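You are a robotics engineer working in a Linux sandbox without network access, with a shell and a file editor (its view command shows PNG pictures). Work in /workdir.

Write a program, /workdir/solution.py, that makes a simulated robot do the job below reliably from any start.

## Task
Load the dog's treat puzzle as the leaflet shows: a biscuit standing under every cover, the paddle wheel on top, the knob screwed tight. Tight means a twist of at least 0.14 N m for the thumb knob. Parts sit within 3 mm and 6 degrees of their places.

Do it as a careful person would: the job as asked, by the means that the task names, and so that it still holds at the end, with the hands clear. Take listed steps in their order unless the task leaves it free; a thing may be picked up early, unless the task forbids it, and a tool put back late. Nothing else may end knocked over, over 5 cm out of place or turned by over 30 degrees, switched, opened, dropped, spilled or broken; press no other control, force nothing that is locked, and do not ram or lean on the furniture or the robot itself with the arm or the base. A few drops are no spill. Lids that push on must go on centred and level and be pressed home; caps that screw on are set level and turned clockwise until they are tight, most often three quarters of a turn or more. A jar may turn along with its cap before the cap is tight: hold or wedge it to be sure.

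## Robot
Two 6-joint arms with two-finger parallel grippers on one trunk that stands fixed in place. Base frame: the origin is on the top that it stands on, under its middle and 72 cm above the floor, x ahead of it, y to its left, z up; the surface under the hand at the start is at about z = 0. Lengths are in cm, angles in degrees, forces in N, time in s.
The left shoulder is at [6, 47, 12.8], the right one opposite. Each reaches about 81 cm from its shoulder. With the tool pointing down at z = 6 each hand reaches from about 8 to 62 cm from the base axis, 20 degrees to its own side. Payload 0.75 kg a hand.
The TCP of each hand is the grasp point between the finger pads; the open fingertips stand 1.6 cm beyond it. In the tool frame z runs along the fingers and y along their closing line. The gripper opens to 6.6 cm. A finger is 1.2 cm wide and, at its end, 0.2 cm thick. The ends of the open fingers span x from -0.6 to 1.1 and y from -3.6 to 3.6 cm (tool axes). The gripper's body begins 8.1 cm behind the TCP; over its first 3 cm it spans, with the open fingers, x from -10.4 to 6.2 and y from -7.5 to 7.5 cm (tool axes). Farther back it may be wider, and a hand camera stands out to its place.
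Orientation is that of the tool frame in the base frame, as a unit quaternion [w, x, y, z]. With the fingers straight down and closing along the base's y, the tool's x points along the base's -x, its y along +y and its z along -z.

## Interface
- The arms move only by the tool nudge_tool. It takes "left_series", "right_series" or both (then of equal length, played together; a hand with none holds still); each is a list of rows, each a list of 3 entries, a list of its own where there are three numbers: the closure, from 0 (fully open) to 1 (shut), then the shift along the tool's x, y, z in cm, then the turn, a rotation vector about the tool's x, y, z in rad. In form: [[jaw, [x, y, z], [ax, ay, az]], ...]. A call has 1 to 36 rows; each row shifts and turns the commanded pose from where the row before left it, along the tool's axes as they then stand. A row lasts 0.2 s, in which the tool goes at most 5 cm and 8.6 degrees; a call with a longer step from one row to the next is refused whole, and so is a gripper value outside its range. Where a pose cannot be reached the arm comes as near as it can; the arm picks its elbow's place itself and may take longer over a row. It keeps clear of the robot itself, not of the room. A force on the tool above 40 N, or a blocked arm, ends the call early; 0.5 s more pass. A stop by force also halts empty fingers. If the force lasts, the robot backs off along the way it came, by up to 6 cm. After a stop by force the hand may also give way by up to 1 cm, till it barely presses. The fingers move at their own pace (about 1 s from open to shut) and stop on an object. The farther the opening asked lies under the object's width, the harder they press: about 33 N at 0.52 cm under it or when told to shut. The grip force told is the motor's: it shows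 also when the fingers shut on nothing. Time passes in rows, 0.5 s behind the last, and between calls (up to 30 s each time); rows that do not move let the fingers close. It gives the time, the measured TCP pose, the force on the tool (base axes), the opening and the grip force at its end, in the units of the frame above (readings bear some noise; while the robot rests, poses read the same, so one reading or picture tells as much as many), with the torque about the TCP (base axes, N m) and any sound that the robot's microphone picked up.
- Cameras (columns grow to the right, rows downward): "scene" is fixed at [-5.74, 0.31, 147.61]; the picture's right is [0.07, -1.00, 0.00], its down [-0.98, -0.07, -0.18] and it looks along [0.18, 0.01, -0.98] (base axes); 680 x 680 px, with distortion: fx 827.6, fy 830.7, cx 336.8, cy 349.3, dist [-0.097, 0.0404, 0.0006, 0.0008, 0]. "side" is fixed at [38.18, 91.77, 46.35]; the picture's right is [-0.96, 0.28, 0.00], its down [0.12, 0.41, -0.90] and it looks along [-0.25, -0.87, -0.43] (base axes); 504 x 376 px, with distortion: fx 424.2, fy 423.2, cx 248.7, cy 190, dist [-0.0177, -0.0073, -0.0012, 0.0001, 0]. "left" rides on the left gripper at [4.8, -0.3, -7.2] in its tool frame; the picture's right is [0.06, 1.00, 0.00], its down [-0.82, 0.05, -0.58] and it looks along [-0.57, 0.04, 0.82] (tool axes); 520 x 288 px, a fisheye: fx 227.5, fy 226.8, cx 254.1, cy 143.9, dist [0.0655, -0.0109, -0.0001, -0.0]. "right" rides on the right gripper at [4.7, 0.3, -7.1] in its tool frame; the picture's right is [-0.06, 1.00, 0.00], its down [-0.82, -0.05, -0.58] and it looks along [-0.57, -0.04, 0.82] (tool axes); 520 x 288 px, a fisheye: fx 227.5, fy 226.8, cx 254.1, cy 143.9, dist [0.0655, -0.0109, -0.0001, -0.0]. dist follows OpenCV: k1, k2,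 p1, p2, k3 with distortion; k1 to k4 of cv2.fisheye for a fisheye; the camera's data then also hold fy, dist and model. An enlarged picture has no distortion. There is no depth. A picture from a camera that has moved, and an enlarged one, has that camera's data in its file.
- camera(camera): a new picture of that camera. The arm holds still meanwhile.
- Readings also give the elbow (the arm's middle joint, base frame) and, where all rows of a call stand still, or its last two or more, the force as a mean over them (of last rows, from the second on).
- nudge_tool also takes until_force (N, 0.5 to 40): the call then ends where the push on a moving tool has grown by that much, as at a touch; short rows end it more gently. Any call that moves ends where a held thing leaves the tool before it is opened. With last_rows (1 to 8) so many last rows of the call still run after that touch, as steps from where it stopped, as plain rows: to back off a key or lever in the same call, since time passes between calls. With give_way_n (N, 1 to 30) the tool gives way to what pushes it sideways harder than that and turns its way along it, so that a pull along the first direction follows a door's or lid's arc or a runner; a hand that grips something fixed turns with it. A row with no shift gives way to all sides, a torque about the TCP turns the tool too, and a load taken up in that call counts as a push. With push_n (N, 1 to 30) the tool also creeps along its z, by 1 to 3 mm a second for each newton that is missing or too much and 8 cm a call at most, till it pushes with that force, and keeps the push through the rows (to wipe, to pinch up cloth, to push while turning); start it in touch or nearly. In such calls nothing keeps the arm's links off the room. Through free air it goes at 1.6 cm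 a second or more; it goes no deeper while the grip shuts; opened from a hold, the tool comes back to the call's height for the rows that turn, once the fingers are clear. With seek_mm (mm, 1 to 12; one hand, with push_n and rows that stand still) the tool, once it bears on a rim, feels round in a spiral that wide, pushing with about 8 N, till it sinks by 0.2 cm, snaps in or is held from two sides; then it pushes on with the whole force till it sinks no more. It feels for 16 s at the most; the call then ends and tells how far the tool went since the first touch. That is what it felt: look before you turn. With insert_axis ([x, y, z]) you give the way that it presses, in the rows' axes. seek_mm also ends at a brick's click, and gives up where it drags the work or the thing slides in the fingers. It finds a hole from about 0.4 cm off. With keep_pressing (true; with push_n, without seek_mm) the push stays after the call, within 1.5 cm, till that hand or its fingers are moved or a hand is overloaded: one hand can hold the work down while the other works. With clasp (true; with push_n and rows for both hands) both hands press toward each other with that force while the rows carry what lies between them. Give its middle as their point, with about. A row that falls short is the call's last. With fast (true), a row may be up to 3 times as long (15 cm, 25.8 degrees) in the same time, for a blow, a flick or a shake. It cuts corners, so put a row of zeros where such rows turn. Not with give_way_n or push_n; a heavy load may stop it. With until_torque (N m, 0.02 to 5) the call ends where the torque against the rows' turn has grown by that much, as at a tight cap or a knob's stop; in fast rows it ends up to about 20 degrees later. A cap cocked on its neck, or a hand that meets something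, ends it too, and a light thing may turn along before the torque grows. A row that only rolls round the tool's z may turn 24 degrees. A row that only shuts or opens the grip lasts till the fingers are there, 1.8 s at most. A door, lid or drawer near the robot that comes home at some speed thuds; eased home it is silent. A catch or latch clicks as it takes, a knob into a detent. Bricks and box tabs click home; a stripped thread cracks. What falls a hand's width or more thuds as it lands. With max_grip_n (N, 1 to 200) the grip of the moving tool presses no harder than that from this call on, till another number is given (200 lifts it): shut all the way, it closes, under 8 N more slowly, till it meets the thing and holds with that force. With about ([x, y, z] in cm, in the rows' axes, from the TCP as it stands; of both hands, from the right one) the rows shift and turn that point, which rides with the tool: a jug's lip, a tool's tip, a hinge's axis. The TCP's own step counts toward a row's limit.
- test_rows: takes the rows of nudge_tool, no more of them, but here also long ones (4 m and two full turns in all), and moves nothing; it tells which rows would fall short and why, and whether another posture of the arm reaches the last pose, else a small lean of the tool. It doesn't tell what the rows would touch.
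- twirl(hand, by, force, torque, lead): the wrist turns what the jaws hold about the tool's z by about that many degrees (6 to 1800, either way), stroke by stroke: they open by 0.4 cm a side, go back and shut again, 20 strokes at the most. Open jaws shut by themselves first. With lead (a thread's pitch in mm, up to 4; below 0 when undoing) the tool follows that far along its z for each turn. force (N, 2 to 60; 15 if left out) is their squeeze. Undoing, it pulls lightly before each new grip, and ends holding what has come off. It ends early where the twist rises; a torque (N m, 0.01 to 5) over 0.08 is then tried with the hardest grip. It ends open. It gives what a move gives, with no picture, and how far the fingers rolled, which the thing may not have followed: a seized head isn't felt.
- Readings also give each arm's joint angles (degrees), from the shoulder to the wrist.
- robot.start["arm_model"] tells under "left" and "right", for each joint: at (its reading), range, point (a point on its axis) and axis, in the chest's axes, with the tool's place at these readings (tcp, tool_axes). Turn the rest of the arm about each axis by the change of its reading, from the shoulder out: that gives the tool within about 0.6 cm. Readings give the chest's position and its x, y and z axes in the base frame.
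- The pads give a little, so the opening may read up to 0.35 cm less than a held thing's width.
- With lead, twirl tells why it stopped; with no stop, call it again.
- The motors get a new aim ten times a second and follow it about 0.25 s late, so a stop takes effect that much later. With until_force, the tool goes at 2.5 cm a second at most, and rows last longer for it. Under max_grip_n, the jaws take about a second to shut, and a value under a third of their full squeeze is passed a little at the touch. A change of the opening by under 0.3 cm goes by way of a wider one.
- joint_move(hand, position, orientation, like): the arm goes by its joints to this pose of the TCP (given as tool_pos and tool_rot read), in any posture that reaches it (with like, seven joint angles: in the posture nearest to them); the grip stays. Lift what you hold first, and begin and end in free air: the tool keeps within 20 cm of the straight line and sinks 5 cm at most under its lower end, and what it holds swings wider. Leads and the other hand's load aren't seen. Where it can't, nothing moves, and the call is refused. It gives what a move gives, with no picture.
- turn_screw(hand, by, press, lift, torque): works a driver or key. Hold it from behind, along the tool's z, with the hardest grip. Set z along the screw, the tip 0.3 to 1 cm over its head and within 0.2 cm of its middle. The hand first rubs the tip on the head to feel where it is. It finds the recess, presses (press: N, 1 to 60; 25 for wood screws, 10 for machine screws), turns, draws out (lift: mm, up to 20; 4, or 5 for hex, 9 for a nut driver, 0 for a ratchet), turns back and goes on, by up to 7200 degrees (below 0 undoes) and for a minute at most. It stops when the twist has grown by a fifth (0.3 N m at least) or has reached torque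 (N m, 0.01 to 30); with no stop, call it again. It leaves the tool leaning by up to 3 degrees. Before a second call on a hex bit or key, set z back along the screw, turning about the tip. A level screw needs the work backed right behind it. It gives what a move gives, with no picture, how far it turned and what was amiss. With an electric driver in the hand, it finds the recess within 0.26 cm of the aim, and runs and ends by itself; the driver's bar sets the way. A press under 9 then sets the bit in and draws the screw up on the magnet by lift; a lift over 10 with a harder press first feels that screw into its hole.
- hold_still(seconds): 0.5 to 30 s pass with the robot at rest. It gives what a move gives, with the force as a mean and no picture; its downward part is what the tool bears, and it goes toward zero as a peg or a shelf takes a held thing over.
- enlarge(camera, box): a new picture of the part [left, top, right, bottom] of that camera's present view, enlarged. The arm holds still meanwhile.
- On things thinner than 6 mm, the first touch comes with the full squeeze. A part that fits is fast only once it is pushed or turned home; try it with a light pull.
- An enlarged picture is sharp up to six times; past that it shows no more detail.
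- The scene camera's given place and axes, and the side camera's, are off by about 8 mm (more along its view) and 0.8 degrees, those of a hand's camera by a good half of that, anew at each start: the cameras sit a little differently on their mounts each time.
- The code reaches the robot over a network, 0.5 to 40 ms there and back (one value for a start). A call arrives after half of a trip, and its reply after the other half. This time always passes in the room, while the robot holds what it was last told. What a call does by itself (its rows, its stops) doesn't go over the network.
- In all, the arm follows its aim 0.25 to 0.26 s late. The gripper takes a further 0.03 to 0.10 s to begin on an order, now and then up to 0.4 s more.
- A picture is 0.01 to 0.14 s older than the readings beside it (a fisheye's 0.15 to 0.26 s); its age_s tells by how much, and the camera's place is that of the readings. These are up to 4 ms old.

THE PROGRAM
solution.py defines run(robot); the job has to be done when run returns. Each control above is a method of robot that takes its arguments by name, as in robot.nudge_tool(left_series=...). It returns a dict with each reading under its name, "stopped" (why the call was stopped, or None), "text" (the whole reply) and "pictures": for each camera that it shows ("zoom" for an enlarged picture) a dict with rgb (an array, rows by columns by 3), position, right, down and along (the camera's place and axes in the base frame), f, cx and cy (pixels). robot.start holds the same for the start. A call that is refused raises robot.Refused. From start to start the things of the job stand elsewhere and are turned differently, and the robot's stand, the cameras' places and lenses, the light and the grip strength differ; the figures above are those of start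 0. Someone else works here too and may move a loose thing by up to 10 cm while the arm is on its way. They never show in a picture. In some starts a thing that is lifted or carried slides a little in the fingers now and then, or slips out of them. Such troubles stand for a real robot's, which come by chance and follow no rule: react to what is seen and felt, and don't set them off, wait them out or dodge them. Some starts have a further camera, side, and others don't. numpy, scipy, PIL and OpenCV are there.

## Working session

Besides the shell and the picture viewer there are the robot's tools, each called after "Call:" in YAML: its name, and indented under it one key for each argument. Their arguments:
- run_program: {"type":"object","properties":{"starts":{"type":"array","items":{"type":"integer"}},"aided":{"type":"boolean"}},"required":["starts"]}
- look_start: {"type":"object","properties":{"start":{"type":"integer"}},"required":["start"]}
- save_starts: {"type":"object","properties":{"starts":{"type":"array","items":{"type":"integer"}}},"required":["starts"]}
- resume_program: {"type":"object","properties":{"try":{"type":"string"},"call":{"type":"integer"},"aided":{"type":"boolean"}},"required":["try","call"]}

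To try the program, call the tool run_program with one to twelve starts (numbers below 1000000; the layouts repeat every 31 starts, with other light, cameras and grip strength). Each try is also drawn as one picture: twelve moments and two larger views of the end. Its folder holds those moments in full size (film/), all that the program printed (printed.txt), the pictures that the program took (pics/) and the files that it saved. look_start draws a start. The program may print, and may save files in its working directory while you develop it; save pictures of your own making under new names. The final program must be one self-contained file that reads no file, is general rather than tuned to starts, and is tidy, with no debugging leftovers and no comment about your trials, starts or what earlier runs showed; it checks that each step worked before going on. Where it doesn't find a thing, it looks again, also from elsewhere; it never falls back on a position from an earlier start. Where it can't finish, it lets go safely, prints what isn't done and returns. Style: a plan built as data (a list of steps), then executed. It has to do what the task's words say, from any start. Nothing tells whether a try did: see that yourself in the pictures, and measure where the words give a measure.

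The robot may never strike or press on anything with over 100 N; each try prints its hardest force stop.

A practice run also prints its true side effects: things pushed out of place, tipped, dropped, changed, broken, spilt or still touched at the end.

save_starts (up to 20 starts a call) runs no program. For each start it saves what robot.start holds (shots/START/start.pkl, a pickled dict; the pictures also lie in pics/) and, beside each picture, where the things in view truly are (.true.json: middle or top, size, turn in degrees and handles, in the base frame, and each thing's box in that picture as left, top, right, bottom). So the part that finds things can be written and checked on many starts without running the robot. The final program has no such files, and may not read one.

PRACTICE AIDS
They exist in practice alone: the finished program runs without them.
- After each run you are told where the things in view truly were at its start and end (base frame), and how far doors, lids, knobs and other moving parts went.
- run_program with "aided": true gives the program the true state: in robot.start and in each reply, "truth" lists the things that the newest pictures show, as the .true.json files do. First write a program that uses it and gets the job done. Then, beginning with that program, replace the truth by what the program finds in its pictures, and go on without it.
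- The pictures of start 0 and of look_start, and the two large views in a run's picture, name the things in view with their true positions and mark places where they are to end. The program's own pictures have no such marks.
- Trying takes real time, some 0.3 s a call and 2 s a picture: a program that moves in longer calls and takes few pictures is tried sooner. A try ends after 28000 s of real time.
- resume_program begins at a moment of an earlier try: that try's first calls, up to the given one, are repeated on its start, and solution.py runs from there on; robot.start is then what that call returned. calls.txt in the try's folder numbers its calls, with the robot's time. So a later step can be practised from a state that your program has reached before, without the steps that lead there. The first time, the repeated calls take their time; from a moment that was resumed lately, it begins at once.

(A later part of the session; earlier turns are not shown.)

```bash
cd /workdir; ls; wc -l dev/p*.py; cat dev/build.sh; cat dev/p0_dev.py dev/p1_geom.py dev/p2_kin.py
```

```text
__pycache__
dev
dev_bak1
m.png
m0.png
m1.png
mont.py
pics
runs
shots
solution.py
start0
   17 dev/p0_dev.py
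   95 dev/p1_geom.py
   49 dev/p2_kin.py
  221 dev/p3_vision.py
   73 dev/p4_parts.py
  197 dev/p5_arm.py
  188 dev/p6_find.py
  127 dev/p7_plan.py
  484 dev/p8_job.py
 1451 total
#!/bin/bash
cd /workdir
if [ "$1" = final ]; then cat dev/p[1-9]_*.py | grep -v '#DEV' > solution.py; else cat dev/p[0-9]_*.py > solution.py; fi
python3 -m py_compile solution.py
import pickle, signal, time  #DEV
RECORD = []  #DEV
def LOG(arm, tag, **data):  #DEV
    if tag == "fit":  #DEV
        if not getattr(LOG, "fits", False): return  #DEV
        data["pictures"] = [getattr(p, "index", None) for p in data["pictures"]]  #DEV
    if tag == "look":  #DEV
        p = data["picture"]; p.index = len(RECORD); raw = dict(data.pop("raw")); raw["rgb"] = cv2.imencode(".png", raw["rgb"])[1]  #DEV
        data = dict(raw=raw, truth=data["truth"], camera=p.camera, pjoints=p.joints, wood=p.wood, mount=arm.mount, errors=arm.errors)  #DEV
    if "pieces" in data: data["pieces"] = [tuple(q) for q in data["pieces"]]  #DEV
    if "fit" in data: data["fit"] = tuple(data["fit"])  #DEV
    if arm is not None: data.update(side=arm.side, joints=arm.joints, tool=arm.tool(), gap=arm.gap, reply={k: v for k, v in arm.reply.items() if k != "pictures"})  #DEV
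    RECORD.append(dict(tag=tag, **data))  #DEV
def SAVE():  #DEV
    pickle.dump(RECORD, open("log.pkl", "wb"))  #DEV
def ALARM(*_):  #DEV
    raise KeyboardInterrupt("alarm")  #DEV
from collections import namedtuple
from contextlib import suppress
from dataclasses import dataclass

import cv2
import numpy as np
from scipy.ndimage import gaussian_filter1d, map_coordinates
from scipy.optimize import least_squares, linear_sum_assignment
from scipy.spatial.transform import Rotation

# ---------------------------------------------------------------- geometry

UP = np.array([0.0, 0.0, 1.0])
DOWN = np.diag([-1.0, 1.0, -1.0])


def spin(rotvec):
    return cv2.Rodrigues(np.asarray(rotvec, float))[0]


def turn(axis, degrees):
    return spin(np.eye(3)["xyz".index(axis)] * np.radians(degrees))


def rotvec(matrix):
    return Rotation.from_matrix(matrix).as_rotvec()


def frame(position=(0, 0, 0), axes=None):
    pose = np.eye(4)
    pose[:3, 3] = position
    if axes is not None:
        pose[:3, :3] = axes
    return pose


def inverse(pose):
    return frame(-pose[:3, :3].T @ pose[:3, 3], pose[:3, :3].T)


def apply(pose, points):
    return np.asarray(points, float) @ pose[:3, :3].T + pose[:3, 3]


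def shifted(pose, offset):
    return frame(pose[:3, 3] + offset, pose[:3, :3])


def twisted(pose, twist):
    """The pose moved by a shift and a turn, both in its own axes."""
    return pose @ frame(twist[:3], spin(twist[3:]))


def twist_to(pose, other):
    step = inverse(pose) @ other
    return np.r_[step[:3, 3], rotvec(step[:3, :3])]


def yaw_of(pose):
    return np.degrees(np.arctan2(pose[1, 0], pose[0, 0]))


def tilt_of(pose):
    return np.degrees(np.arccos(np.clip(pose[2, 2], -1, 1)))


def wrap(degrees, period=360.0):
    return (degrees + period / 2) % period - period / 2


def unit(vectors):
    return vectors / (np.linalg.norm(vectors, axis=-1, keepdims=True) + 1e-12)


def belief(shift, degrees, axes=np.eye(3)):
    """The information matrix of a pose that is known to so many cm and degrees.

    These count along outer axes, in which the pose's own are given."""
    sigma = np.r_[np.ones(3) * shift, np.radians(np.ones(3) * degrees)]
    root = np.kron(np.eye(2), axes) / sigma[:, None]
    return root.T @ root


def ring(sides, half_width, z):
    """Corners of a regular polygon with a flat towards x; no sides is a circle."""
    count = sides or 40
    angles = (np.arange(count) + 0.5) * 2 * np.pi / count
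    radius = half_width / np.cos(np.pi / count)
    return np.c_[radius * np.cos(angles), radius * np.sin(angles), np.full(count, z)]


def prism(sides, half_width, bottom, top, bevel=0.0, foot_bevel=0.0, drop=None):
    """Corners of an upright prism; the bevel at its top reaches down by drop."""
    return np.vstack([ring(sides, half_width - foot_bevel, bottom), ring(sides, half_width, bottom + foot_bevel),
                      ring(sides, half_width, top - (drop or bevel)), ring(sides, half_width - bevel, top)])

# ---------------------------------------------------------------- kinematics

UPPER_ARM, FOREARM, HAND, CROOK = 30.594, 30.0, 20.0, 11.31
FLANGE = np.array([[0.0, 0, 1], [0, 1, 0], [-1, 0, 0]])
JOINT_RANGE = np.array([[-170, -100, 19, -150, 12, -171], [170, 68, 170, 150, 124, 171]])


def turns(axis, degrees):
    """Rotations about a base axis, for any number of angles."""
    angles = np.radians(degrees)
    i, j = {"x": (1, 2), "y": (2, 0), "z": (0, 1)}[axis]
    result = np.tile(np.eye(3), np.shape(angles) + (1, 1))
    result[..., i, i] = result[..., j, j] = np.cos(angles)
    result[..., j, i] = np.sin(angles)
    result[..., i, j] = -np.sin(angles)
    return result


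def frames(positions, axes):
    poses = np.zeros(np.broadcast_shapes(np.shape(positions)[:-1], np.shape(axes)[:-2]) + (4, 4))
    poses[..., :3, :3], poses[..., :3, 3], poses[..., 3, 3] = axes, positions, 1
    return poses


def chain(joints):
    """The tool's pose, seen from the shoulder, at these joint angles."""
    q = np.moveaxis(np.asarray(joints, float), -1, 0)
    waist = turns("z", q[0])
    upper = waist @ turns("y", q[1] + CROOK - 90)
    fore = waist @ turns("y", q[1] + q[2] - 90)
    axes = fore @ turns("x", q[3]) @ turns("y", q[4]) @ turns("x", q[5]) @ FLANGE
    return frames(UPPER_ARM * upper[..., 0] + FOREARM * fore[..., 0] + HAND * axes[..., 2], axes)


def unchain(poses, reach=UPPER_ARM + FOREARM - 1e-6):
    """The joint angles for tool poses seen from the shoulder, with the wrist drawn in to reach."""
    x, y, z = np.moveaxis(poses[..., :3, 3] - HAND * poses[..., :3, 2], -1, 0)
    span = np.clip(np.sqrt(x * x + y * y + z * z), 5, reach)
    rise = np.arccos((UPPER_ARM ** 2 + span ** 2 - FOREARM ** 2) / (2 * UPPER_ARM * span))
    bend = np.arccos((UPPER_ARM ** 2 + FOREARM ** 2 - span ** 2) / (2 * UPPER_ARM * FOREARM))
    waist = np.degrees(np.arctan2(y, x))
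    shoulder = 90 - CROOK - np.degrees(np.arctan2(z, np.hypot(x, y)) + rise)
    elbow = 180 + CROOK - np.degrees(bend)
    fore = turns("z", waist) @ turns("y", shoulder + elbow - 90)
    m = np.swapaxes(fore, -1, -2) @ poses[..., :3, :3] @ FLANGE.T
    wrist = np.degrees([np.arctan2(m[..., 1, 0], -m[..., 2, 0]), np.arccos(np.clip(m[..., 0, 0], -1, 1)),
                        np.arctan2(m[..., 0, 1], m[..., 0, 2])])
    return np.stack([waist, shoulder, elbow, *wrist], -1)
```

```bash
cd /workdir; cat dev/p3_vision.py dev/p4_parts.py
```

```text
# ---------------------------------------------------------------- pictures

# Colours as log(red / green) and log(blue / green), relative to the table's wood.
HUES = {"teal": (-0.95, 0.22), "red": (0.94, 0.14), "orange": (0.46, -0.49), "yellow": (0.02, -0.89),
        "blue": (-0.51, 0.72), "tan": (0.2, -0.36), "core": (0.42, 0.14)}
WOOD = (0.13, -0.16, 4.84)


def ramp(values, low, high):
    return np.clip((values - low) / (high - low), 0, 1)


class Picture:
    """A camera picture with its lens and the camera's pose; points are in the camera's axes."""

    def __init__(self, raw, wood=WOOD):
        self.rgb = raw["rgb"].astype(np.float32)
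        self.focal = np.array([raw["f"], raw.get("fy", raw["f"])])
        self.centre = np.array([raw["cx"], raw["cy"]])
        self.fisheye = np.array(raw["dist"], float) if raw.get("model") == "fisheye" else None
        self.wood = np.array(wood)
        self.camera = np.eye(4)
        self.size = np.array(self.rgb.shape[1::-1])
        self.blocked = np.zeros(self.rgb.shape[:2], np.uint8)

    def pixels(self, points):
        side, depth = points[..., :2], points[..., 2:]
        if self.fisheye is None:
            return side / np.maximum(depth, 1e-3) * self.focal + self.centre
        radius = np.linalg.norm(side, axis=-1, keepdims=True) + 1e-9
        angle = np.minimum(np.arctan2(radius, depth), 1.5)
        bent = angle * np.polyval(np.r_[self.fisheye[::-1], 1], angle ** 2)
        return side * bent / radius * self.focal + self.centre

    def rays(self, pixels):
        side = (np.asarray(pixels, float) - self.centre) / self.focal
        if self.fisheye is None:
            return unit(np.concatenate([side, np.ones_like(side[..., :1])], -1))
        bent = np.linalg.norm(side, axis=-1, keepdims=True) + 1e-9
        angle = bent
        for _ in range(6):
            angle = bent / np.polyval(np.r_[self.fisheye[::-1], 1], angle ** 2)
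        return np.concatenate([side / bent * np.sin(angle), np.cos(angle)], -1)

    def colours(self, pixels):
        at = [pixels[..., 1], pixels[..., 0]]
        return np.stack([map_coordinates(self.rgb[..., c], at, order=1, mode="nearest") for c in range(3)], -1)

    def inside(self, pixels, border=2):
        return np.all((pixels >= border) & (pixels <= self.size - 1 - border), -1)

    def free(self, pixels, mask=None):
        """Which pixels lie in the picture and are not hidden."""
        at = np.clip(np.rint(pixels), 0, self.size - 1).astype(int)
        return self.inside(pixels) & ((self.blocked if mask is None else mask)[at[..., 1], at[..., 0]] == 0)

    def paint(self, mask, corners, margin=0.0):
        """Mark the outline of a convex body in a mask, wider by a margin in cm."""
        corners = corners[corners[:, 2] > 0.5]
        if len(corners) < 3:
            return
        points, _ = along(outline(corners), 0.3)
        polygon = np.clip(np.rint(self.pixels(points)), -4000, 4000).astype(np.int32)
        cv2.fillPoly(mask, [polygon], 1)
        if margin:
            width = 2 * margin * self.focal[0] / np.linalg.norm(corners, axis=1).mean()
            cv2.polylines(mask, [polygon], True, 1, int(max(2, round(width))))

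    def tones(self, rgb):
        """Hue (two values) and log brightness, relative to the wood."""
        log = np.log(rgb + 4)
        return (log[..., 0] - log[..., 1] - self.wood[0], log[..., 2] - log[..., 1] - self.wood[1],
                log.mean(-1) - self.wood[2])

    def likeness(self, colour, rgb):
        """How much each pixel looks like a named colour, from 0 to 1."""
        a, b, light = self.tones(rgb)
        if colour == "cream":
            return ramp(a, -0.55, -0.25) * ramp(-b, -0.5, -0.3)
        if colour == "ivory":
            return ramp(b - a + 0.35 * light, 0.04, 0.24)
        if colour == "black":
            return ramp(-light, 0.15, 0.6) * ramp(b - a, 0.05, 0.28) * ramp(a, -0.6, -0.4) * ramp(-b, -0.62, -0.48)
        if colour == "dark":
            return ramp(-light, -0.4, 1.6)
        if colour == "steel":
            return ramp(a, -0.65, -0.3)
        hue = np.array(HUES[colour])
        strength = np.hypot(*hue)
        along_hue = (a * hue[0] + b * hue[1]) / strength ** 2
        across = np.abs(a * hue[1] - b * hue[0]) / strength
        return ramp(along_hue, 0.22, 0.7) * ramp(-across / (0.1 + 0.25 * strength * np.maximum(along_hue, 0.3)), -1.6, -0.8)


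def outline(corners):
    """The corners of a convex body that form its silhouette, in order."""
    flat = corners[:, :2] / np.maximum(corners[:, 2:], 0.3)
    return corners[cv2.convexHull((flat * 1000).astype(np.float32), returnPoints=False)[:, 0]]


def along(loop, step):
    """Evenly spaced points on a closed polygon and the direction at each."""
    edges = np.roll(loop, -1, 0) - loop
    lengths = np.linalg.norm(edges, axis=1) + 1e-9
    ends = np.cumsum(lengths)
    count = int(np.clip(ends[-1] / step, 16, 400))
    at = (np.arange(count) + 0.5) * ends[-1] / count
    index = np.minimum(np.searchsorted(ends, at), len(loop) - 1)
    ahead = edges[index] / lengths[index, None]
    return loop[index] + ahead * (at - ends[index] + lengths[index])[:, None], ahead


# ---------------------------------------------------------------- fitting models to edges

# A convex body or, with a facing direction, a flat mark. A colour that begins
# with "-" surrounds the piece instead of filling it; "any" takes every edge.
# What lies under the floor, a height in the room, is sunk in a hole.
Piece = namedtuple("Piece", "corners colour weight facing floor", defaults=(1.0, None, -np.inf))
Fit = namedtuple("Fit", "pose seen share information")
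NUDGES = [twisted(np.eye(4), 1e-4 * axis) for axis in np.eye(6)]


def edge_samples(picture, pieces, pose):
    """The visible outline points of a model: position, pixel, outward normal, piece."""
    hidden = picture.blocked.copy()
    placed = [apply(pose, piece.corners) for piece in pieces]
    nearness = [np.linalg.norm(corners.mean(0)) + 1e3 * (np.ptp(piece.corners[:, 0]) > 20) - 4 * (piece.facing is not None)
                for piece, corners in zip(pieces, placed)]
    heights = [-round(piece.corners[:, 2].max() + 0.3 * (piece.facing is not None), 1) for piece in pieces]
    samples = []
    for index in sorted(range(len(pieces)), key=lambda i: (heights[i], nearness[i])):
        piece, corners = pieces[index], placed[index]
        middle = corners.mean(0)
        if corners[:, 2].max() < 1 or (piece.facing is not None and (pose[:3, :3] @ piece.facing) @ unit(middle) > -0.25):
            continue
        if piece.colour:
            points, ahead = along(outline(corners), np.linalg.norm(middle) * 2.5 / (picture.focal[0] * 227) ** 0.5)
            pixels = picture.pixels(points)
            tangent = unit(picture.pixels(points + 0.01 * ahead) - pixels)
            normal = np.c_[tangent[:, 1], -tangent[:, 0]]
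            keep = picture.free(pixels, hidden) & (points[:, 2] > 1) & (apply(picture.camera, points)[:, 2] > piece.floor)
            if keep.any():
                samples.append((points[keep], pixels[keep], normal[keep], piece))
        if piece.facing is None:
            picture.paint(hidden, corners, 0.08)
    return samples


def find_edges(picture, pixels, normal, colour, reach):
    """Along each normal, the offset of the edge where the colour ends, and its clearness.

    Gloss and shade wash colours out, so within a short reach an edge of any sort counts too."""
    soft = 1.0 if picture.fisheye is not None else 1.4
    offsets = np.arange(-reach - 3 * soft, reach + 3 * soft + 0.1, 0.5)
    line = pixels[:, None] + offsets[None, :, None] * normal[:, None]
    tangent = np.c_[-normal[:, 1], normal[:, 0]][:, None]
    rgb = sum(picture.colours(line + k * soft * tangent) for k in (-1, 0, 1)) / 3
    drop = np.linalg.norm(gaussian_filter1d(np.log(rgb + 8), 2 * soft, axis=1, order=1, mode="nearest"), axis=2) * 10 * soft
    if colour != "any":
        like = picture.likeness(colour.lstrip("-"), rgb) * (-1 if colour[0] == "-" else 1)
        fading = -gaussian_filter1d(like, 2.4 * soft, axis=1, order=1, mode="nearest") * 6 * soft
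        drop = fading + 0.25 * ramp(drop, 0.15, 0.5) * (reach < 4 * soft)
    usable = picture.free(line) & (np.abs(offsets) <= reach)
    best = np.argmax(drop * usable * np.exp(-0.5 * (offsets / (0.8 * reach)) ** 2), 1)
    rows = np.arange(len(best))
    slope = np.linalg.norm(gaussian_filter1d(rgb, 1.4, axis=1, order=1, mode="nearest"), axis=2)
    near = np.abs(offsets - offsets[best][:, None]) <= 1.5 * soft
    peak = np.clip(np.argmax(slope * near, 1), 1, len(offsets) - 2)
    before, top, after = slope[rows, peak - 1], slope[rows, peak], slope[rows, peak + 1]
    true_peak = (top >= before) & (top >= after)
    fine = offsets[peak] + 0.25 * np.clip((before - after) / np.minimum(before - 2 * top + after, -1e-6), -1, 1)
    clear = ramp(drop[rows, best] * usable[rows, best], 0.1, 0.4) * np.where(true_peak, 1, 0.4)
    return np.where(true_peak, fine, offsets[best]), clear


class Matches:
    """A model's outline points, paired with edges that lie within so many pixels in one picture."""

    def __init__(self, picture, pieces, pose, width):
        self.picture, self.width = picture, width
        local = inverse(picture.camera) @ pose
        columns = [(np.zeros((0, 3)), np.zeros((0, 2)), np.zeros((0, 2)), [], [])]
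        for points, pixels, normal, piece in edge_samples(picture, pieces, local):
            offset, clear = find_edges(picture, pixels, normal, piece.colour, width)
            columns.append((apply(inverse(local), points), pixels + offset[:, None] * normal, normal, clear,
                            np.full(len(clear), piece.weight)))
        self.points, self.found, self.normal, self.clear, self.trust = map(np.concatenate, zip(*columns))

    def misfit(self, pose):
        """How far each point lies from its edge, in widths."""
        pixels = self.picture.pixels(apply(inverse(self.picture.camera) @ pose, self.points))
        return np.sum((pixels - self.found) * self.normal, 1) / self.width


def fit_model(pictures, pieces, guess, prior, reach):
    """A model's pose from its edges, which are sought within reach cm of a guess with this information matrix."""
    pose = guess
    for progress in np.linspace(0, 1, 5):
        views = []
        for picture in pictures:
            fine = 2.0 if picture.fisheye is not None else 3.0
            coarse = max(reach * picture.focal[0] / np.linalg.norm(picture.camera[:3, 3] - guess[:3, 3]), fine + 1)
            views.append(Matches(picture, pieces, pose, coarse * (fine / coarse) ** progress))
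        clear, trust = np.concatenate([view.clear for view in views]), np.concatenate([view.trust for view in views])
        if len(clear) < 8:
            return Fit(guess, 0, 0.0, prior)

        def misfit(candidate):
            return np.concatenate([view.misfit(candidate) for view in views])

        error = misfit(pose)
        jacobian = np.array([(misfit(pose @ nudge) - error) / 1e-4 for nudge in NUDGES]).T
        for shrink in (0.7, 0.4, 0.25):
            weight = trust * clear / (1 + (error / shrink) ** 2) ** 2 / 0.6 ** 2
            information = jacobian.T @ (jacobian * weight[:, None]) + prior
            pose = twisted(pose, np.linalg.solve(information, prior @ twist_to(pose, guess) - jacobian.T @ (weight * error)))
            error = misfit(pose)
    good = (np.abs(error) < 0.5) & (clear > 0.3)
    fit = Fit(pose, int(good.sum()), float(np.average(good, weights=trust)), information)
    LOG(None, "fit", pictures=pictures, pieces=pieces, guess=guess, prior=prior, reach=reach, fit=fit)  #DEV
    return fit

# ---------------------------------------------------------------- the puzzle's parts

# Every part has its origin in the middle of its foot and its axis along z; lengths are in cm.
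DECK, SPIGOT_TOP, POST_TOP = 2.0, 3.135, 8.5
BOARD_RADIUS, WELL_CIRCLE = 12.435, 8.4
WELL_SIDES = (0, 4, 6, 0, 4, 6)
WELLS = [turn("z", 60 * k) @ [WELL_CIRCLE, 0, 0] for k in range(6)]
BOARD = [Piece(prism(0, BOARD_RADIUS, 0, DECK, 0.3), "teal"), Piece(prism(0, 0.405, 7.55, POST_TOP, 0.11, drop=0.3), "steel")]
for well, sides in zip(WELLS, WELL_SIDES):
    BOARD += [Piece(prism(sides, 1.6, DECK, SPIGOT_TOP, 0.07) + well, "cream"),
              Piece(ring(0, 1.127, SPIGOT_TOP) + well, "dark", facing=UP)]


@dataclass(eq=False)
class Kind:
    name: str
    colour: str
    pieces: list
    radius: float  # of the circle round its body
    height: float
    width: float  # between the fingers
    pinch: float  # the height at which the fingers take it
    period: int  # it looks the same after this turn; 0 for any turn


def cover(name, colour, sides, radius):
    return Kind(name, colour, [Piece(prism(sides, 1.96, 0, 3.45, 0.1), colour)], radius, 3.5, 4.0, 1.85, sides and 360 // sides)


def blade(degrees):
    flat = np.vstack([ring(24, 1.52, 0) + [8.42, 0, 0], [[1.3, 0.87, 0], [1.3, -0.87, 0]]])
    return np.vstack([flat, flat + 0.5 * UP]) @ turn("z", degrees).T


BISCUIT = Kind("biscuit", "tan", [Piece(prism(0, 0.955, 0, 2.6, 0.155, 0.155), "tan"), Piece(ring(0, 0.49, 2.6), "core", facing=UP),
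                                  Piece(ring(0, 0.49, 0), "core", facing=-UP)], 0.95, 2.6, 1.9, 2.0, 0)
COVERS = {0: cover("round cover", "blue", 0, 2.0), 4: cover("square cover", "orange", 4, 2.8),
          6: cover("hexagonal cover", "yellow", 6, 2.3)}
HUB = Kind("spinner hub", "ivory", [Piece(prism(0, 1.497, 0, 3.9, 0.05, 0.07), "any"), Piece(ring(0, 1.496, 3.86), "any", facing=UP),
                                    Piece(ring(0, 0.442, 3.79), "dark", facing=UP)], 1.5, 3.9, 3.0, 2.2, 0)
WHEEL = Kind("paddle wheel", "red", [Piece(prism(0, 1.84, 0, 1.6), "red"), Piece(ring(0, 0.43, 1.6), "dark", facing=UP)]
             + [Piece(blade(degrees), "red") for degrees in (90, 210, 330)], 1.85, 1.6, 3.7, 1.2, 120)
LOBES = np.vstack([prism(12, 0.58, 0.3, 1.9, 0.3) + turn("z", 30 + 60 * k) @ [1.29, 0, 0] for k in range(6)])
KNOB = Kind("thumb knob", "black", [Piece(LOBES, "black")], 1.87, 1.9, 3.65, 1.1, 60)
KIT = [BISCUIT] * 6 + list(COVERS.values()) * 2 + [HUB, WHEEL, KNOB]


@dataclass(eq=False)
class Place:
    """A part's pose on the board, and the height of what it has to pass on its way down."""
    kind: Kind
    pose: np.ndarray
    threshold: float


WELL_PLACES = [Place(BISCUIT, frame(well + DECK * UP), SPIGOT_TOP) for well in WELLS]
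COVER_PLACES = [Place(COVERS[sides], frame(well + DECK * UP), DECK + BISCUIT.height) for well, sides in zip(WELLS, WELL_SIDES)]
HUB_PLACE = Place(HUB, frame(DECK * UP), POST_TOP)
WHEEL_PLACE = Place(WHEEL, frame((DECK + HUB.height) * UP), POST_TOP)
# The knob is set on the tip of the post; screwed tight, it lies on the wheel.
KNOB_PLACE = Place(KNOB, frame((POST_TOP - 0.45) * UP), POST_TOP)
KNOB_HOME = DECK + HUB.height + WHEEL.height

FINGER_TIP = [(x, y, 1.41) for x in (-0.08, 0.896) for y in (-0.07, 0.083)]
FINGER_END = FINGER_TIP + [(x, y, -2.0) for x in (-1.173, 1.55) for y in (0.195, 1.647)]
FINGER = FINGER_TIP + [(x, y, -3.6) for x in (-1.7, 1.86) for y in (0.3, 2.4)]
FINGER_ROOT = [(x, y, z) for x in (-2.0, 2.1) for y in (0.3, 3.6) for z in (-3.7, -6.9)]


def both_fingers(corners, gap):
    """A finger's corners on either side, in the tool's axes."""
    return [(np.array(corners) + [0, gap / 2, 0]) * [1, side, 1] for side in (1, -1)]
```

```bash
cd /workdir; cat dev/p5_arm.py dev/p6_find.py
```

```text
# ---------------------------------------------------------------- one arm with its gripper and camera

FULL_GAP = 6.6
# Joint offsets (degrees), shift of the base (cm), shift (cm) and lean (degrees) of the tool.
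ERROR_MEAN = np.array([0, 0, 0, 0, 0, 0, 0, 0, -0.2, 0, 0, 0, 0, 0])
ERROR_SPREAD = np.array([2, 2, 2, 2, 2, 2, 0.6, 0.4, 0.4, 0.12, 0.12, 0.12, 0.4, 0.4])
# A retreat by so many degrees takes each joint through the play that its friction leaves.
RUN_UP = np.array([1.1, 3.4, 2.4, 1.3, 1.3, 1.3])
SHORT = "out of reach"


class Trouble(Exception):
    """A step did not go as planned."""


def camera_pose(raw):
    axes = np.array([raw["right"], raw["down"], raw["along"]], float).T
    return frame(raw["position"], Rotation.from_matrix(axes).as_matrix())


class Arm:
    """Poses are true ones; joint angles are those that the motors read."""

    def __init__(self, robot, side):
        start = robot.start
        self.robot, self.side = robot, side
        self.sign = 1 if side == "left" else -1
        self.shoulder = frame(np.add(start["chest position"], start["arm_model"][side]["point"][1]))
        self.adjust(ERROR_MEAN)
        self.read(start)
        self.aim = self.joints
        self.lead = np.zeros((2, 6))
        self.jaw = 0.0
        self.held = self.grip = None
        self.shunned = []
        self.wood = WOOD
        self.given_mount = self.mount = inverse(self.shoulder @ chain(self.joints)) @ camera_pose(start["pictures"][side])
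        self.lens = Picture(start["pictures"][side])

    def adjust(self, errors):
        self.errors = errors
        self.base = shifted(self.shoulder, errors[6:9])
        self.flange = frame(errors[9:12], spin(np.radians([errors[12], errors[13], 0])))

    def tool(self, joints=None):
        return self.base @ chain((self.joints if joints is None else joints) + self.errors[:6]) @ self.flange

    def joints_for(self, poses, **options):
        return unchain(inverse(self.base) @ poses @ inverse(self.flange), **options) - self.errors[:6]

    def read(self, reply):
        w, x, y, z = reply[self.side + "_tool_rot"]
        pose = frame(reply[self.side + "_tool_pos"], Rotation.from_quat([x, y, z, w]).as_matrix())
        self.joints = unchain(inverse(self.shoulder) @ pose)
        self.gap = reply[self.side + "_finger_gap"]
        self.reply = reply

    def rows(self, path):
        poses = chain(np.vstack([self.aim, path]))
        steps = [twist_to(here, there) for here, there in zip(poses, poses[1:])]
        return [[self.jaw, step[:3].tolist(), step[3:].tolist()] for step in steps]

    def paced(self, waypoints, pace):
        """Joint angles along the waypoints, one for each row, with about pace cm between them."""
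        corners = np.vstack([self.aim, waypoints])
        fine = np.vstack([np.linspace(a, b, 12, endpoint=False) for a, b in zip(corners, corners[1:])] + [corners[-1]])
        poses = chain(fine)
        shift = np.linalg.norm(np.diff(poses[:, :3, 3], axis=0), axis=1)
        swing = np.linalg.norm(np.diff(poses[:, :3, :3], axis=0), axis=(1, 2)) / np.sqrt(2)
        way = np.r_[0, np.cumsum(np.maximum(shift / pace, swing / 0.135) + 1e-9)]
        marks = np.linspace(0, way[-1], int(way[-1]) + 2)[1:]
        return np.array([np.interp(marks, way, column) for column in fine.T]).T

    def can_follow(self, waypoints):
        try:
            reply = self.robot.test_rows(**{self.side + "_series": self.rows(waypoints)})
        except self.robot.Refused:
            return False
        return "would fall short" not in reply["text"]

    def play(self, path, **options):
        """Follow joint angles row by row; tells why the motion was cut short, if it was."""
        path = np.asarray(path)
        for first in range(0, len(path), 36):
            part = path[first:first + 36]
            try:
                self.read(self.robot.nudge_tool(**{self.side + "_series": self.rows(part)}, **options))
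            except self.robot.Refused as refusal:
                return str(refusal)
            LOG(self, "play", aim=part[-1], options=options)  #DEV
            stopped = self.reply["stopped"] or (SHORT if "out of reach" in self.reply["text"] else None)
            if stopped:
                self.aim = self.joints
                return stopped
            self.aim = part[-1]
        return None

    def move(self, waypoints, pace=4.0, rest=0):
        """A move through free air."""
        stopped = self.play(np.vstack([self.paced(waypoints, pace)] + [waypoints[-1]] * rest))
        if stopped == SHORT and np.abs(self.joints - waypoints[-1]).max() < 20:
            stopped = self.play(np.vstack([self.paced(waypoints[-1:], pace)] + [waypoints[-1]] * rest))
        if stopped:
            raise Trouble(f"the {self.side} arm's move was cut short ({stopped})")
        self.aim = np.clip(self.aim, self.joints - RUN_UP, self.joints + RUN_UP)

    def set_gap(self, gap, **options):
        self.jaw = float(np.clip(1 - gap / FULL_GAP, 0, 1))
        self.play([self.aim], **options)

    def descent(self, pose, depths):
        """Joint angles that take the fingertips straight down from a pose.

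        The shoulder has the most play, so it never turns back: the other joints make up for that."""
        path = self.joints_for(np.array([shifted(pose, -depth * UP) for depth in np.r_[0, depths]]))
        tips = self.tool(path[0] + np.vstack([np.zeros(6), 0.01 * np.eye(6)])) @ frame(2.5 * UP)
        jacobian = np.array([twist_to(tips[0], tip) * [1, 1, 1, 3, 3, 3] for tip in tips[1:]]).T
        makeup = np.linalg.lstsq(np.delete(jacobian, 1, 1), -jacobian[:, 1], rcond=None)[0]
        return (path + np.outer(np.maximum.accumulate(path[:, 1]) - path[:, 1], np.insert(makeup, 1, 1)))[1:]

    def settle(self, pose, point, tolerance, tries=8):
        """Bring a point of the tool over its place, with each joint moving as it will in a descent.

        Friction then holds the same lag on the way down. Tells the remaining sideways error."""
        goal = self.joints_for(pose)
        sense = np.where(self.descent(pose, [1.0])[0] - goal < -0.03, -1, 1)
        sense[1:3] = 1
        which = (sense > 0).astype(int), np.arange(6)
        for attempt in range(tries):
            end = goal + self.lead[which]
            back = end - sense * RUN_UP
            stopped = self.play(np.vstack([self.paced([back], 3.0), np.linspace(back, end, 5)]))
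            if stopped:
                raise Trouble(f"the {self.side} arm's move was cut short ({stopped})")
            self.lead[which] = np.clip(self.lead[which] + (goal - self.joints) * (0.5 if attempt else 0.9), -4, 4)
            miss = apply(self.tool(), point) - apply(pose, point)
            LOG(self, "settle", miss=miss)  #DEV
            if np.hypot(*miss[:2]) < tolerance * (1 + 0.12 * attempt) and abs(miss[2]) < 0.3:
                break
        return np.hypot(*miss[:2])

    def lower(self, height, first=2.5):
        """Go straight down to a height, stage by stage while nothing is in the way; tells how far above it the tool stays."""
        start, lead = self.tool(), self.aim - self.joints
        total, done = start[2, 3] - height, 0.0
        for depth in np.r_[np.arange(first, total - 0.3, 2.0), total]:
            stopped = self.play(self.descent(start, np.linspace(done, depth, int(abs(depth - done) / 0.4) + 2)[1:]) + lead)
            if stopped or self.tool()[2, 3] - (start[2, 3] - depth) > 0.6:
                break
            done = depth
        return self.tool()[2, 3] - height

    def lift(self, rise):
        """Go straight up; shoulder and elbow are led through their play at once, so that the hand does not swerve."""
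        start, lead = self.tool(), self.aim - self.joints
        poses = np.array([shifted(start, step * UP) for step in np.linspace(0, rise, int(rise / 0.7) + 2)[1:]])
        path = self.joints_for(poses, reach=60.4)
        self.play(path + lead - (path[0] < self.joints) * [0, 0.9, 1.0, 0, 0, 0])

    def roll(self, degrees):
        """Turn the tool about its own axis, clockwise as seen from behind; tells the twist that the wrist then bears."""
        steps = np.linspace(0, degrees, int(abs(degrees) / 6.1) + 2)[1:]
        stopped = self.play(self.aim + np.outer(steps, np.eye(6)[5]))
        if stopped:
            raise Trouble(f"the {self.side} wrist's turn was cut short ({stopped})")
        return -np.dot(self.reply[self.side + "_moment"], chain(self.joints)[:3, 2])

    def look(self, target=None, size=None):
        """A picture from the hand; with a target and its size in cm, an enlarged one."""
        if target is None:
            reply = self.robot.camera(camera=self.side)
        else:
            point = apply(inverse(self.tool() @ self.mount), target)
            half = int(np.clip(0.5 * size * self.lens.focal[0] / np.linalg.norm(point), 50, self.lens.size[1] // 2))
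            middle = np.clip(self.lens.pixels(point), half, self.lens.size - half).astype(int)
            reply = self.robot.enlarge(camera=self.side, box=np.r_[middle - half, middle + half].tolist())
        raw = next(iter(reply["pictures"].values()))
        picture = Picture(raw, self.wood)
        picture.joints = unchain(inverse(self.shoulder) @ camera_pose(raw) @ inverse(self.given_mount))
        picture.camera = self.tool(picture.joints) @ self.mount
        for corners in both_fingers(FINGER, self.gap) + both_fingers(FINGER_ROOT, self.gap):
            picture.paint(picture.blocked, apply(inverse(self.mount), corners), 0.08)
        LOG(self, "look", raw=raw, picture=picture, truth=reply.get("truth"))  #DEV
        return picture

    def find_mount(self):
        """Where the camera truly sits, from where it sees the open fingers; tells whether they were seen."""
        picture = self.look(apply(self.tool(), [0.4, 0, 0.3]), 8.2)
        picture.camera = self.given_mount
        rays = picture.rays(np.dstack(np.meshgrid(*map(np.arange, picture.size)))) @ self.given_mount[:3, :3].T
        picture.blocked[:] = (-rays[..., 0] > 0.85 * rays[..., 2]) | (np.abs(rays[..., 1]) > 0.62 * rays[..., 2])
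        pieces = [Piece(corners, "dark") for corners in both_fingers(FINGER_END, self.gap)]
        fit = fit_model([picture], pieces, np.eye(4), belief(0.4, 0.4), 1.0)
        if fit.share > 0.6:
            self.mount = inverse(fit.pose) @ self.given_mount
        return fit.share > 0.6

# ---------------------------------------------------------------- finding things

CELL = 0.4
TABLE = np.dstack(np.meshgrid(np.arange(-4, 56, CELL), np.arange(-56, 56, CELL), [0.0], indexing="ij"))
LYING = turn("y", 90)
TRUNK = (-1, 0)
# Upright cylinders (x, y, radius, height): the robot's own trunk and the feet of its arms.
ROBOT_BODY = [(0, 0, 5.5, 5), (*TRUNK, 3.5, 80), (6, 47, 10.5, 8.7), (6, -47, 10.5, 8.7), (6, 47, 6, 18), (6, -47, 6, 18)]


class Thing:
    """A part of the puzzle and where it was last seen; if it fills a place, also its seat: its pose on the board."""

    def __init__(self, kind, pose):
        self.kind, self.pose = kind, pose
        self.place = self.seat = None

    def middle(self):
        return apply(self.pose, UP * self.kind.height / 2)

    def cylinders(self):
        """Upright cylinders (x, y, radius, height) that cover it."""
        kind, pose = self.kind, self.pose
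        if tilt_of(pose) > 45:
            return [(x, y, kind.radius, z + kind.radius) for x, y, z in apply(pose, np.outer([0.25, 0.75], UP * kind.height))]
        blades = [turn("z", angle) @ [reach, 0, 0.5] for angle in (90, 210, 330) for reach in (3.2, 5, 6.7, 8.4) if kind is WHEEL]
        return [(*pose[:2, 3], kind.radius, pose[2, 3] + kind.height)] + [(*apply(pose, b)[:2], 1.3, apply(pose, b)[2]) for b in blades]


def seen_at(picture, points):
    """The colours at points of the room, and which of them are in view."""
    local = apply(inverse(picture.camera), points)
    pixels = picture.pixels(local)
    return picture.colours(pixels), picture.free(pixels) & (local[..., 2] > 1)


def nearest_views(pictures, point):
    """The few pictures that show a point from nearest by."""
    showing_it = [picture for picture in pictures if seen_at(picture, point[None])[1][0]]
    return sorted(showing_it, key=lambda picture: np.linalg.norm(picture.camera[:3, 3] - point))[:4]


def disc(inner, outer):
    """A filter for the mean over a ring of table cells."""
    count = int(outer / CELL) + 1
    radius = np.hypot(*np.mgrid[-count:count + 1, -count:count + 1]) * CELL
    inside = (radius >= inner) & (radius <= outer)
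    return inside / inside.sum()


def mean_over(cells, inner, outer):
    return cv2.filter2D(cells.astype(float), -1, disc(inner, outer), borderType=cv2.BORDER_CONSTANT)


def wood_of(pictures):
    """The table's colour as a camera shows it."""
    samples = []
    for picture in pictures:
        rgb, shown = seen_at(picture, TABLE[20:120:3, 20:-20:3])
        a, b, light = picture.tones(rgb)
        samples.append(np.stack([a, b, light], -1)[shown & (np.abs(a) < 0.3) & (np.abs(b) < 0.3)] + picture.wood)
    return np.median(np.vstack(samples), axis=0)


def bare_table(pictures):
    """Which table cells have been seen to be plain wood."""
    votes = np.zeros(TABLE.shape[:2])
    for picture in pictures:
        rgb, shown = seen_at(picture, TABLE)
        a, b, _ = picture.tones(rgb)
        steep = unit(picture.camera[:3, 3] - TABLE)[..., 2] > 0.55
        votes += shown * steep * np.where((np.abs(a + b) < 0.15) & (a - b > -0.15) & (a - b < 0.3), 1, -0.7)
    return votes > 0


def find_board(picture, pieces=BOARD):
    """The board's pose in a picture that shows a good part of it, with nothing known beforehand."""
    rgb, shown = seen_at(picture, TABLE + DECK * UP)
    teal = (2 * picture.likeness("teal", rgb) - 1) * shown
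    score = mean_over(teal, 0, BOARD_RADIUS - 0.4) - 0.4 * mean_over(teal, BOARD_RADIUS + 0.6, BOARD_RADIUS + 3.5)
    score *= TABLE[..., 0] < 48
    if score.max() < 0.45:
        return Fit(np.eye(4), 0, 0.0, None)
    middle = TABLE[np.unravel_index(np.argmax(score), score.shape)]
    rims = np.vstack([ring(8, 1.3, SPIGOT_TOP) + well for well in WELLS])
    guesses = [frame(middle + [x, y, 0], turn("z", yaw)) for yaw in range(0, 60, 3) for x in (-1, 0, 1) for y in (-1, 0, 1)]
    rgb, shown = seen_at(picture, np.array([apply(guess, rims) for guess in guesses]))
    guess = guesses[np.argmax(np.sum(picture.likeness("cream", rgb) * shown, 1))]
    fits = [fit_model([picture], pieces, guess @ frame(axes=turn("z", yaw)), belief(2, 4), 1.2) for yaw in (0, 60, 120)]
    return max(fits, key=lambda fit: fit.share)


def calibrate(arms, views):
    """Fit the arms' errors to views (arm, picture, fit) of the board; gives its pose and each view's misfit."""
    clearest = max((fit for _, _, fit in views), key=lambda fit: fit.seen * fit.share ** 4).pose
    sights = []
    for arm, picture, fit in views:
        flip = frame(axes=turn("z", 180 * round(wrap(yaw_of(fit.pose) - yaw_of(clearest)) / 180)))
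        covariance = 2 * np.linalg.inv(fit.information) + np.linalg.inv(belief(0.04, 0.1))
        sights.append((arm, picture.joints, inverse(picture.camera) @ fit.pose, flip, np.linalg.cholesky(np.linalg.inv(covariance)).T))

    def misfits(values):
        for arm, errors in zip(arms, values[3:].reshape(2, -1)):
            arm.adjust(ERROR_MEAN + ERROR_SPREAD * errors)
        board = frame([values[0], values[1], 0], turn("z", values[2]))
        return board, np.array([weight @ twist_to(seen, inverse(arm.tool(joints) @ arm.mount) @ board @ flip)
                                for arm, joints, seen, flip, weight in sights])

    values = np.r_[clearest[:2, 3], yaw_of(clearest), np.zeros(2 * len(ERROR_MEAN))]
    for scale in (30, 3):
        values = least_squares(lambda v: np.r_[misfits(v)[1].ravel(), v[3:]], values, loss="cauchy", f_scale=scale, max_nfev=15).x
    board, errors = misfits(values)
    return board, np.sqrt(np.mean(errors ** 2, 1))


def postures(kind, foot):
    """The ways in which a part may rest with its middle over a point: lists of poses at all turns."""
    yaws = np.arange(0, kind.period or 1, 5)
    ways = [[frame(foot, turn("z", yaw)) for yaw in yaws]]
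    if kind in (BISCUIT, HUB):
        lying = frame([-kind.height / 2, 0, kind.width / 2], LYING)
        ways.append([frame(foot, turn("z", yaw)) @ lying for yaw in range(0, 180, 10)])
    return ways


def fit_resting(pictures, kind, guess, reach):
    """A part's pose on the table or on something low."""
    slack = 0.5 if kind is BISCUIT else 0.25
    turning = 15 if kind.period or tilt_of(guess) > 45 else 0.1
    return fit_model(pictures, kind.pieces, guess, belief([1, 1, slack], [0.3, 0.3, turning], guess[:3, :3]), reach)


def sightings(pictures, kind, ground, allowed, wanted):
    """Fits of a kind of part wherever the pictures show a patch of its colour in the allowed cells, the best first."""
    level = ground + {HUB: HUB.height, WHEEL: 0.6}.get(kind, kind.height / 2)
    radius = kind.width / 2 + (kind is WHEEL)
    scores, weights = [], []
    for picture in pictures:
        rgb, shown = seen_at(picture, TABLE + level * UP)
        like = picture.likeness(kind.colour, rgb) * shown
        scores.append(mean_over(like, 0, radius) - mean_over(like, radius + 1, radius + 2))
        steepness = unit(picture.camera[:3, 3] - TABLE - level * UP)[..., 2]
        weights.append(ramp(steepness, 0.4, 0.9) ** 2 * (mean_over(shown, 0, radius + 0.4) > 0.9))
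    weights = np.array(weights)
    score = allowed * np.sum(scores * weights, 0) / (weights.sum(0) + 0.2)
    inner = np.vstack([0.9 * piece.corners[::3] + 0.1 * piece.corners.mean(0) for piece in kind.pieces])
    fits = []
    for _ in range(wanted + 8):
        cell = np.unravel_index(np.argmax(score), score.shape)
        if score[cell] < 0.18:
            break
        order = np.argsort(-weights[:, cell[0], cell[1]])
        views = [pictures[i] for i in order[:3] if weights[i][cell] > 0.15 * weights[order[0]][cell]]
        tries = []
        for poses in postures(kind, TABLE[cell] + ground * UP):
            points = np.array([apply(pose, inner) for pose in poses])
            fill = 0
            for view in views:
                rgb, shown = seen_at(view, points)
                fill += np.sum(view.likeness(kind.colour, rgb) * shown, 1)
            tries.append(fit_resting(views, kind, poses[np.argmax(fill)], 0.8))
        fits.append(max(tries, key=lambda fit: fit.share))
        score *= np.linalg.norm(TABLE - TABLE[cell], axis=-1) > 1.8 * radius
        if sum(fit.share > 0.7 for fit in fits) >= wanted:
            break
    return sorted((fit for fit in fits if fit.share > 0.45 and fit.seen > 20), key=lambda fit: -fit.share)[:wanted]


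def without(cells, cylinders, margin=0.0):
    for x, y, radius, _ in cylinders:
        cells = cells & (np.hypot(TABLE[..., 0] - x, TABLE[..., 1] - y) > radius + margin)
    return cells


def loose_parts(pictures, board, seated):
    """The rest of the kit, on the table or else on the board's deck; the most striking colours come first."""
    on_board = np.linalg.norm(TABLE - board[:3, 3], axis=-1) < BOARD_RADIUS
    free = without(TABLE[..., 0] < 53, ROBOT_BODY + [cylinder for thing in seated for cylinder in thing.cylinders()], 0.3)
    things = []
    for ground, area in ((0, ~on_board), (DECK, on_board)):
        for kind in (WHEEL, *COVERS.values(), KNOB, HUB, BISCUIT):
            wanted = KIT.count(kind) - sum(thing.kind is kind for thing in seated + things)
            for fit in sightings(pictures, kind, ground, free & area, wanted) if wanted else []:
                things.append(Thing(kind, fit.pose))
                LOG(None, "found", name=kind.name, fit=fit)  #DEV
                free = without(free, things[-1].cylinders(), 0.5)
    return things
```

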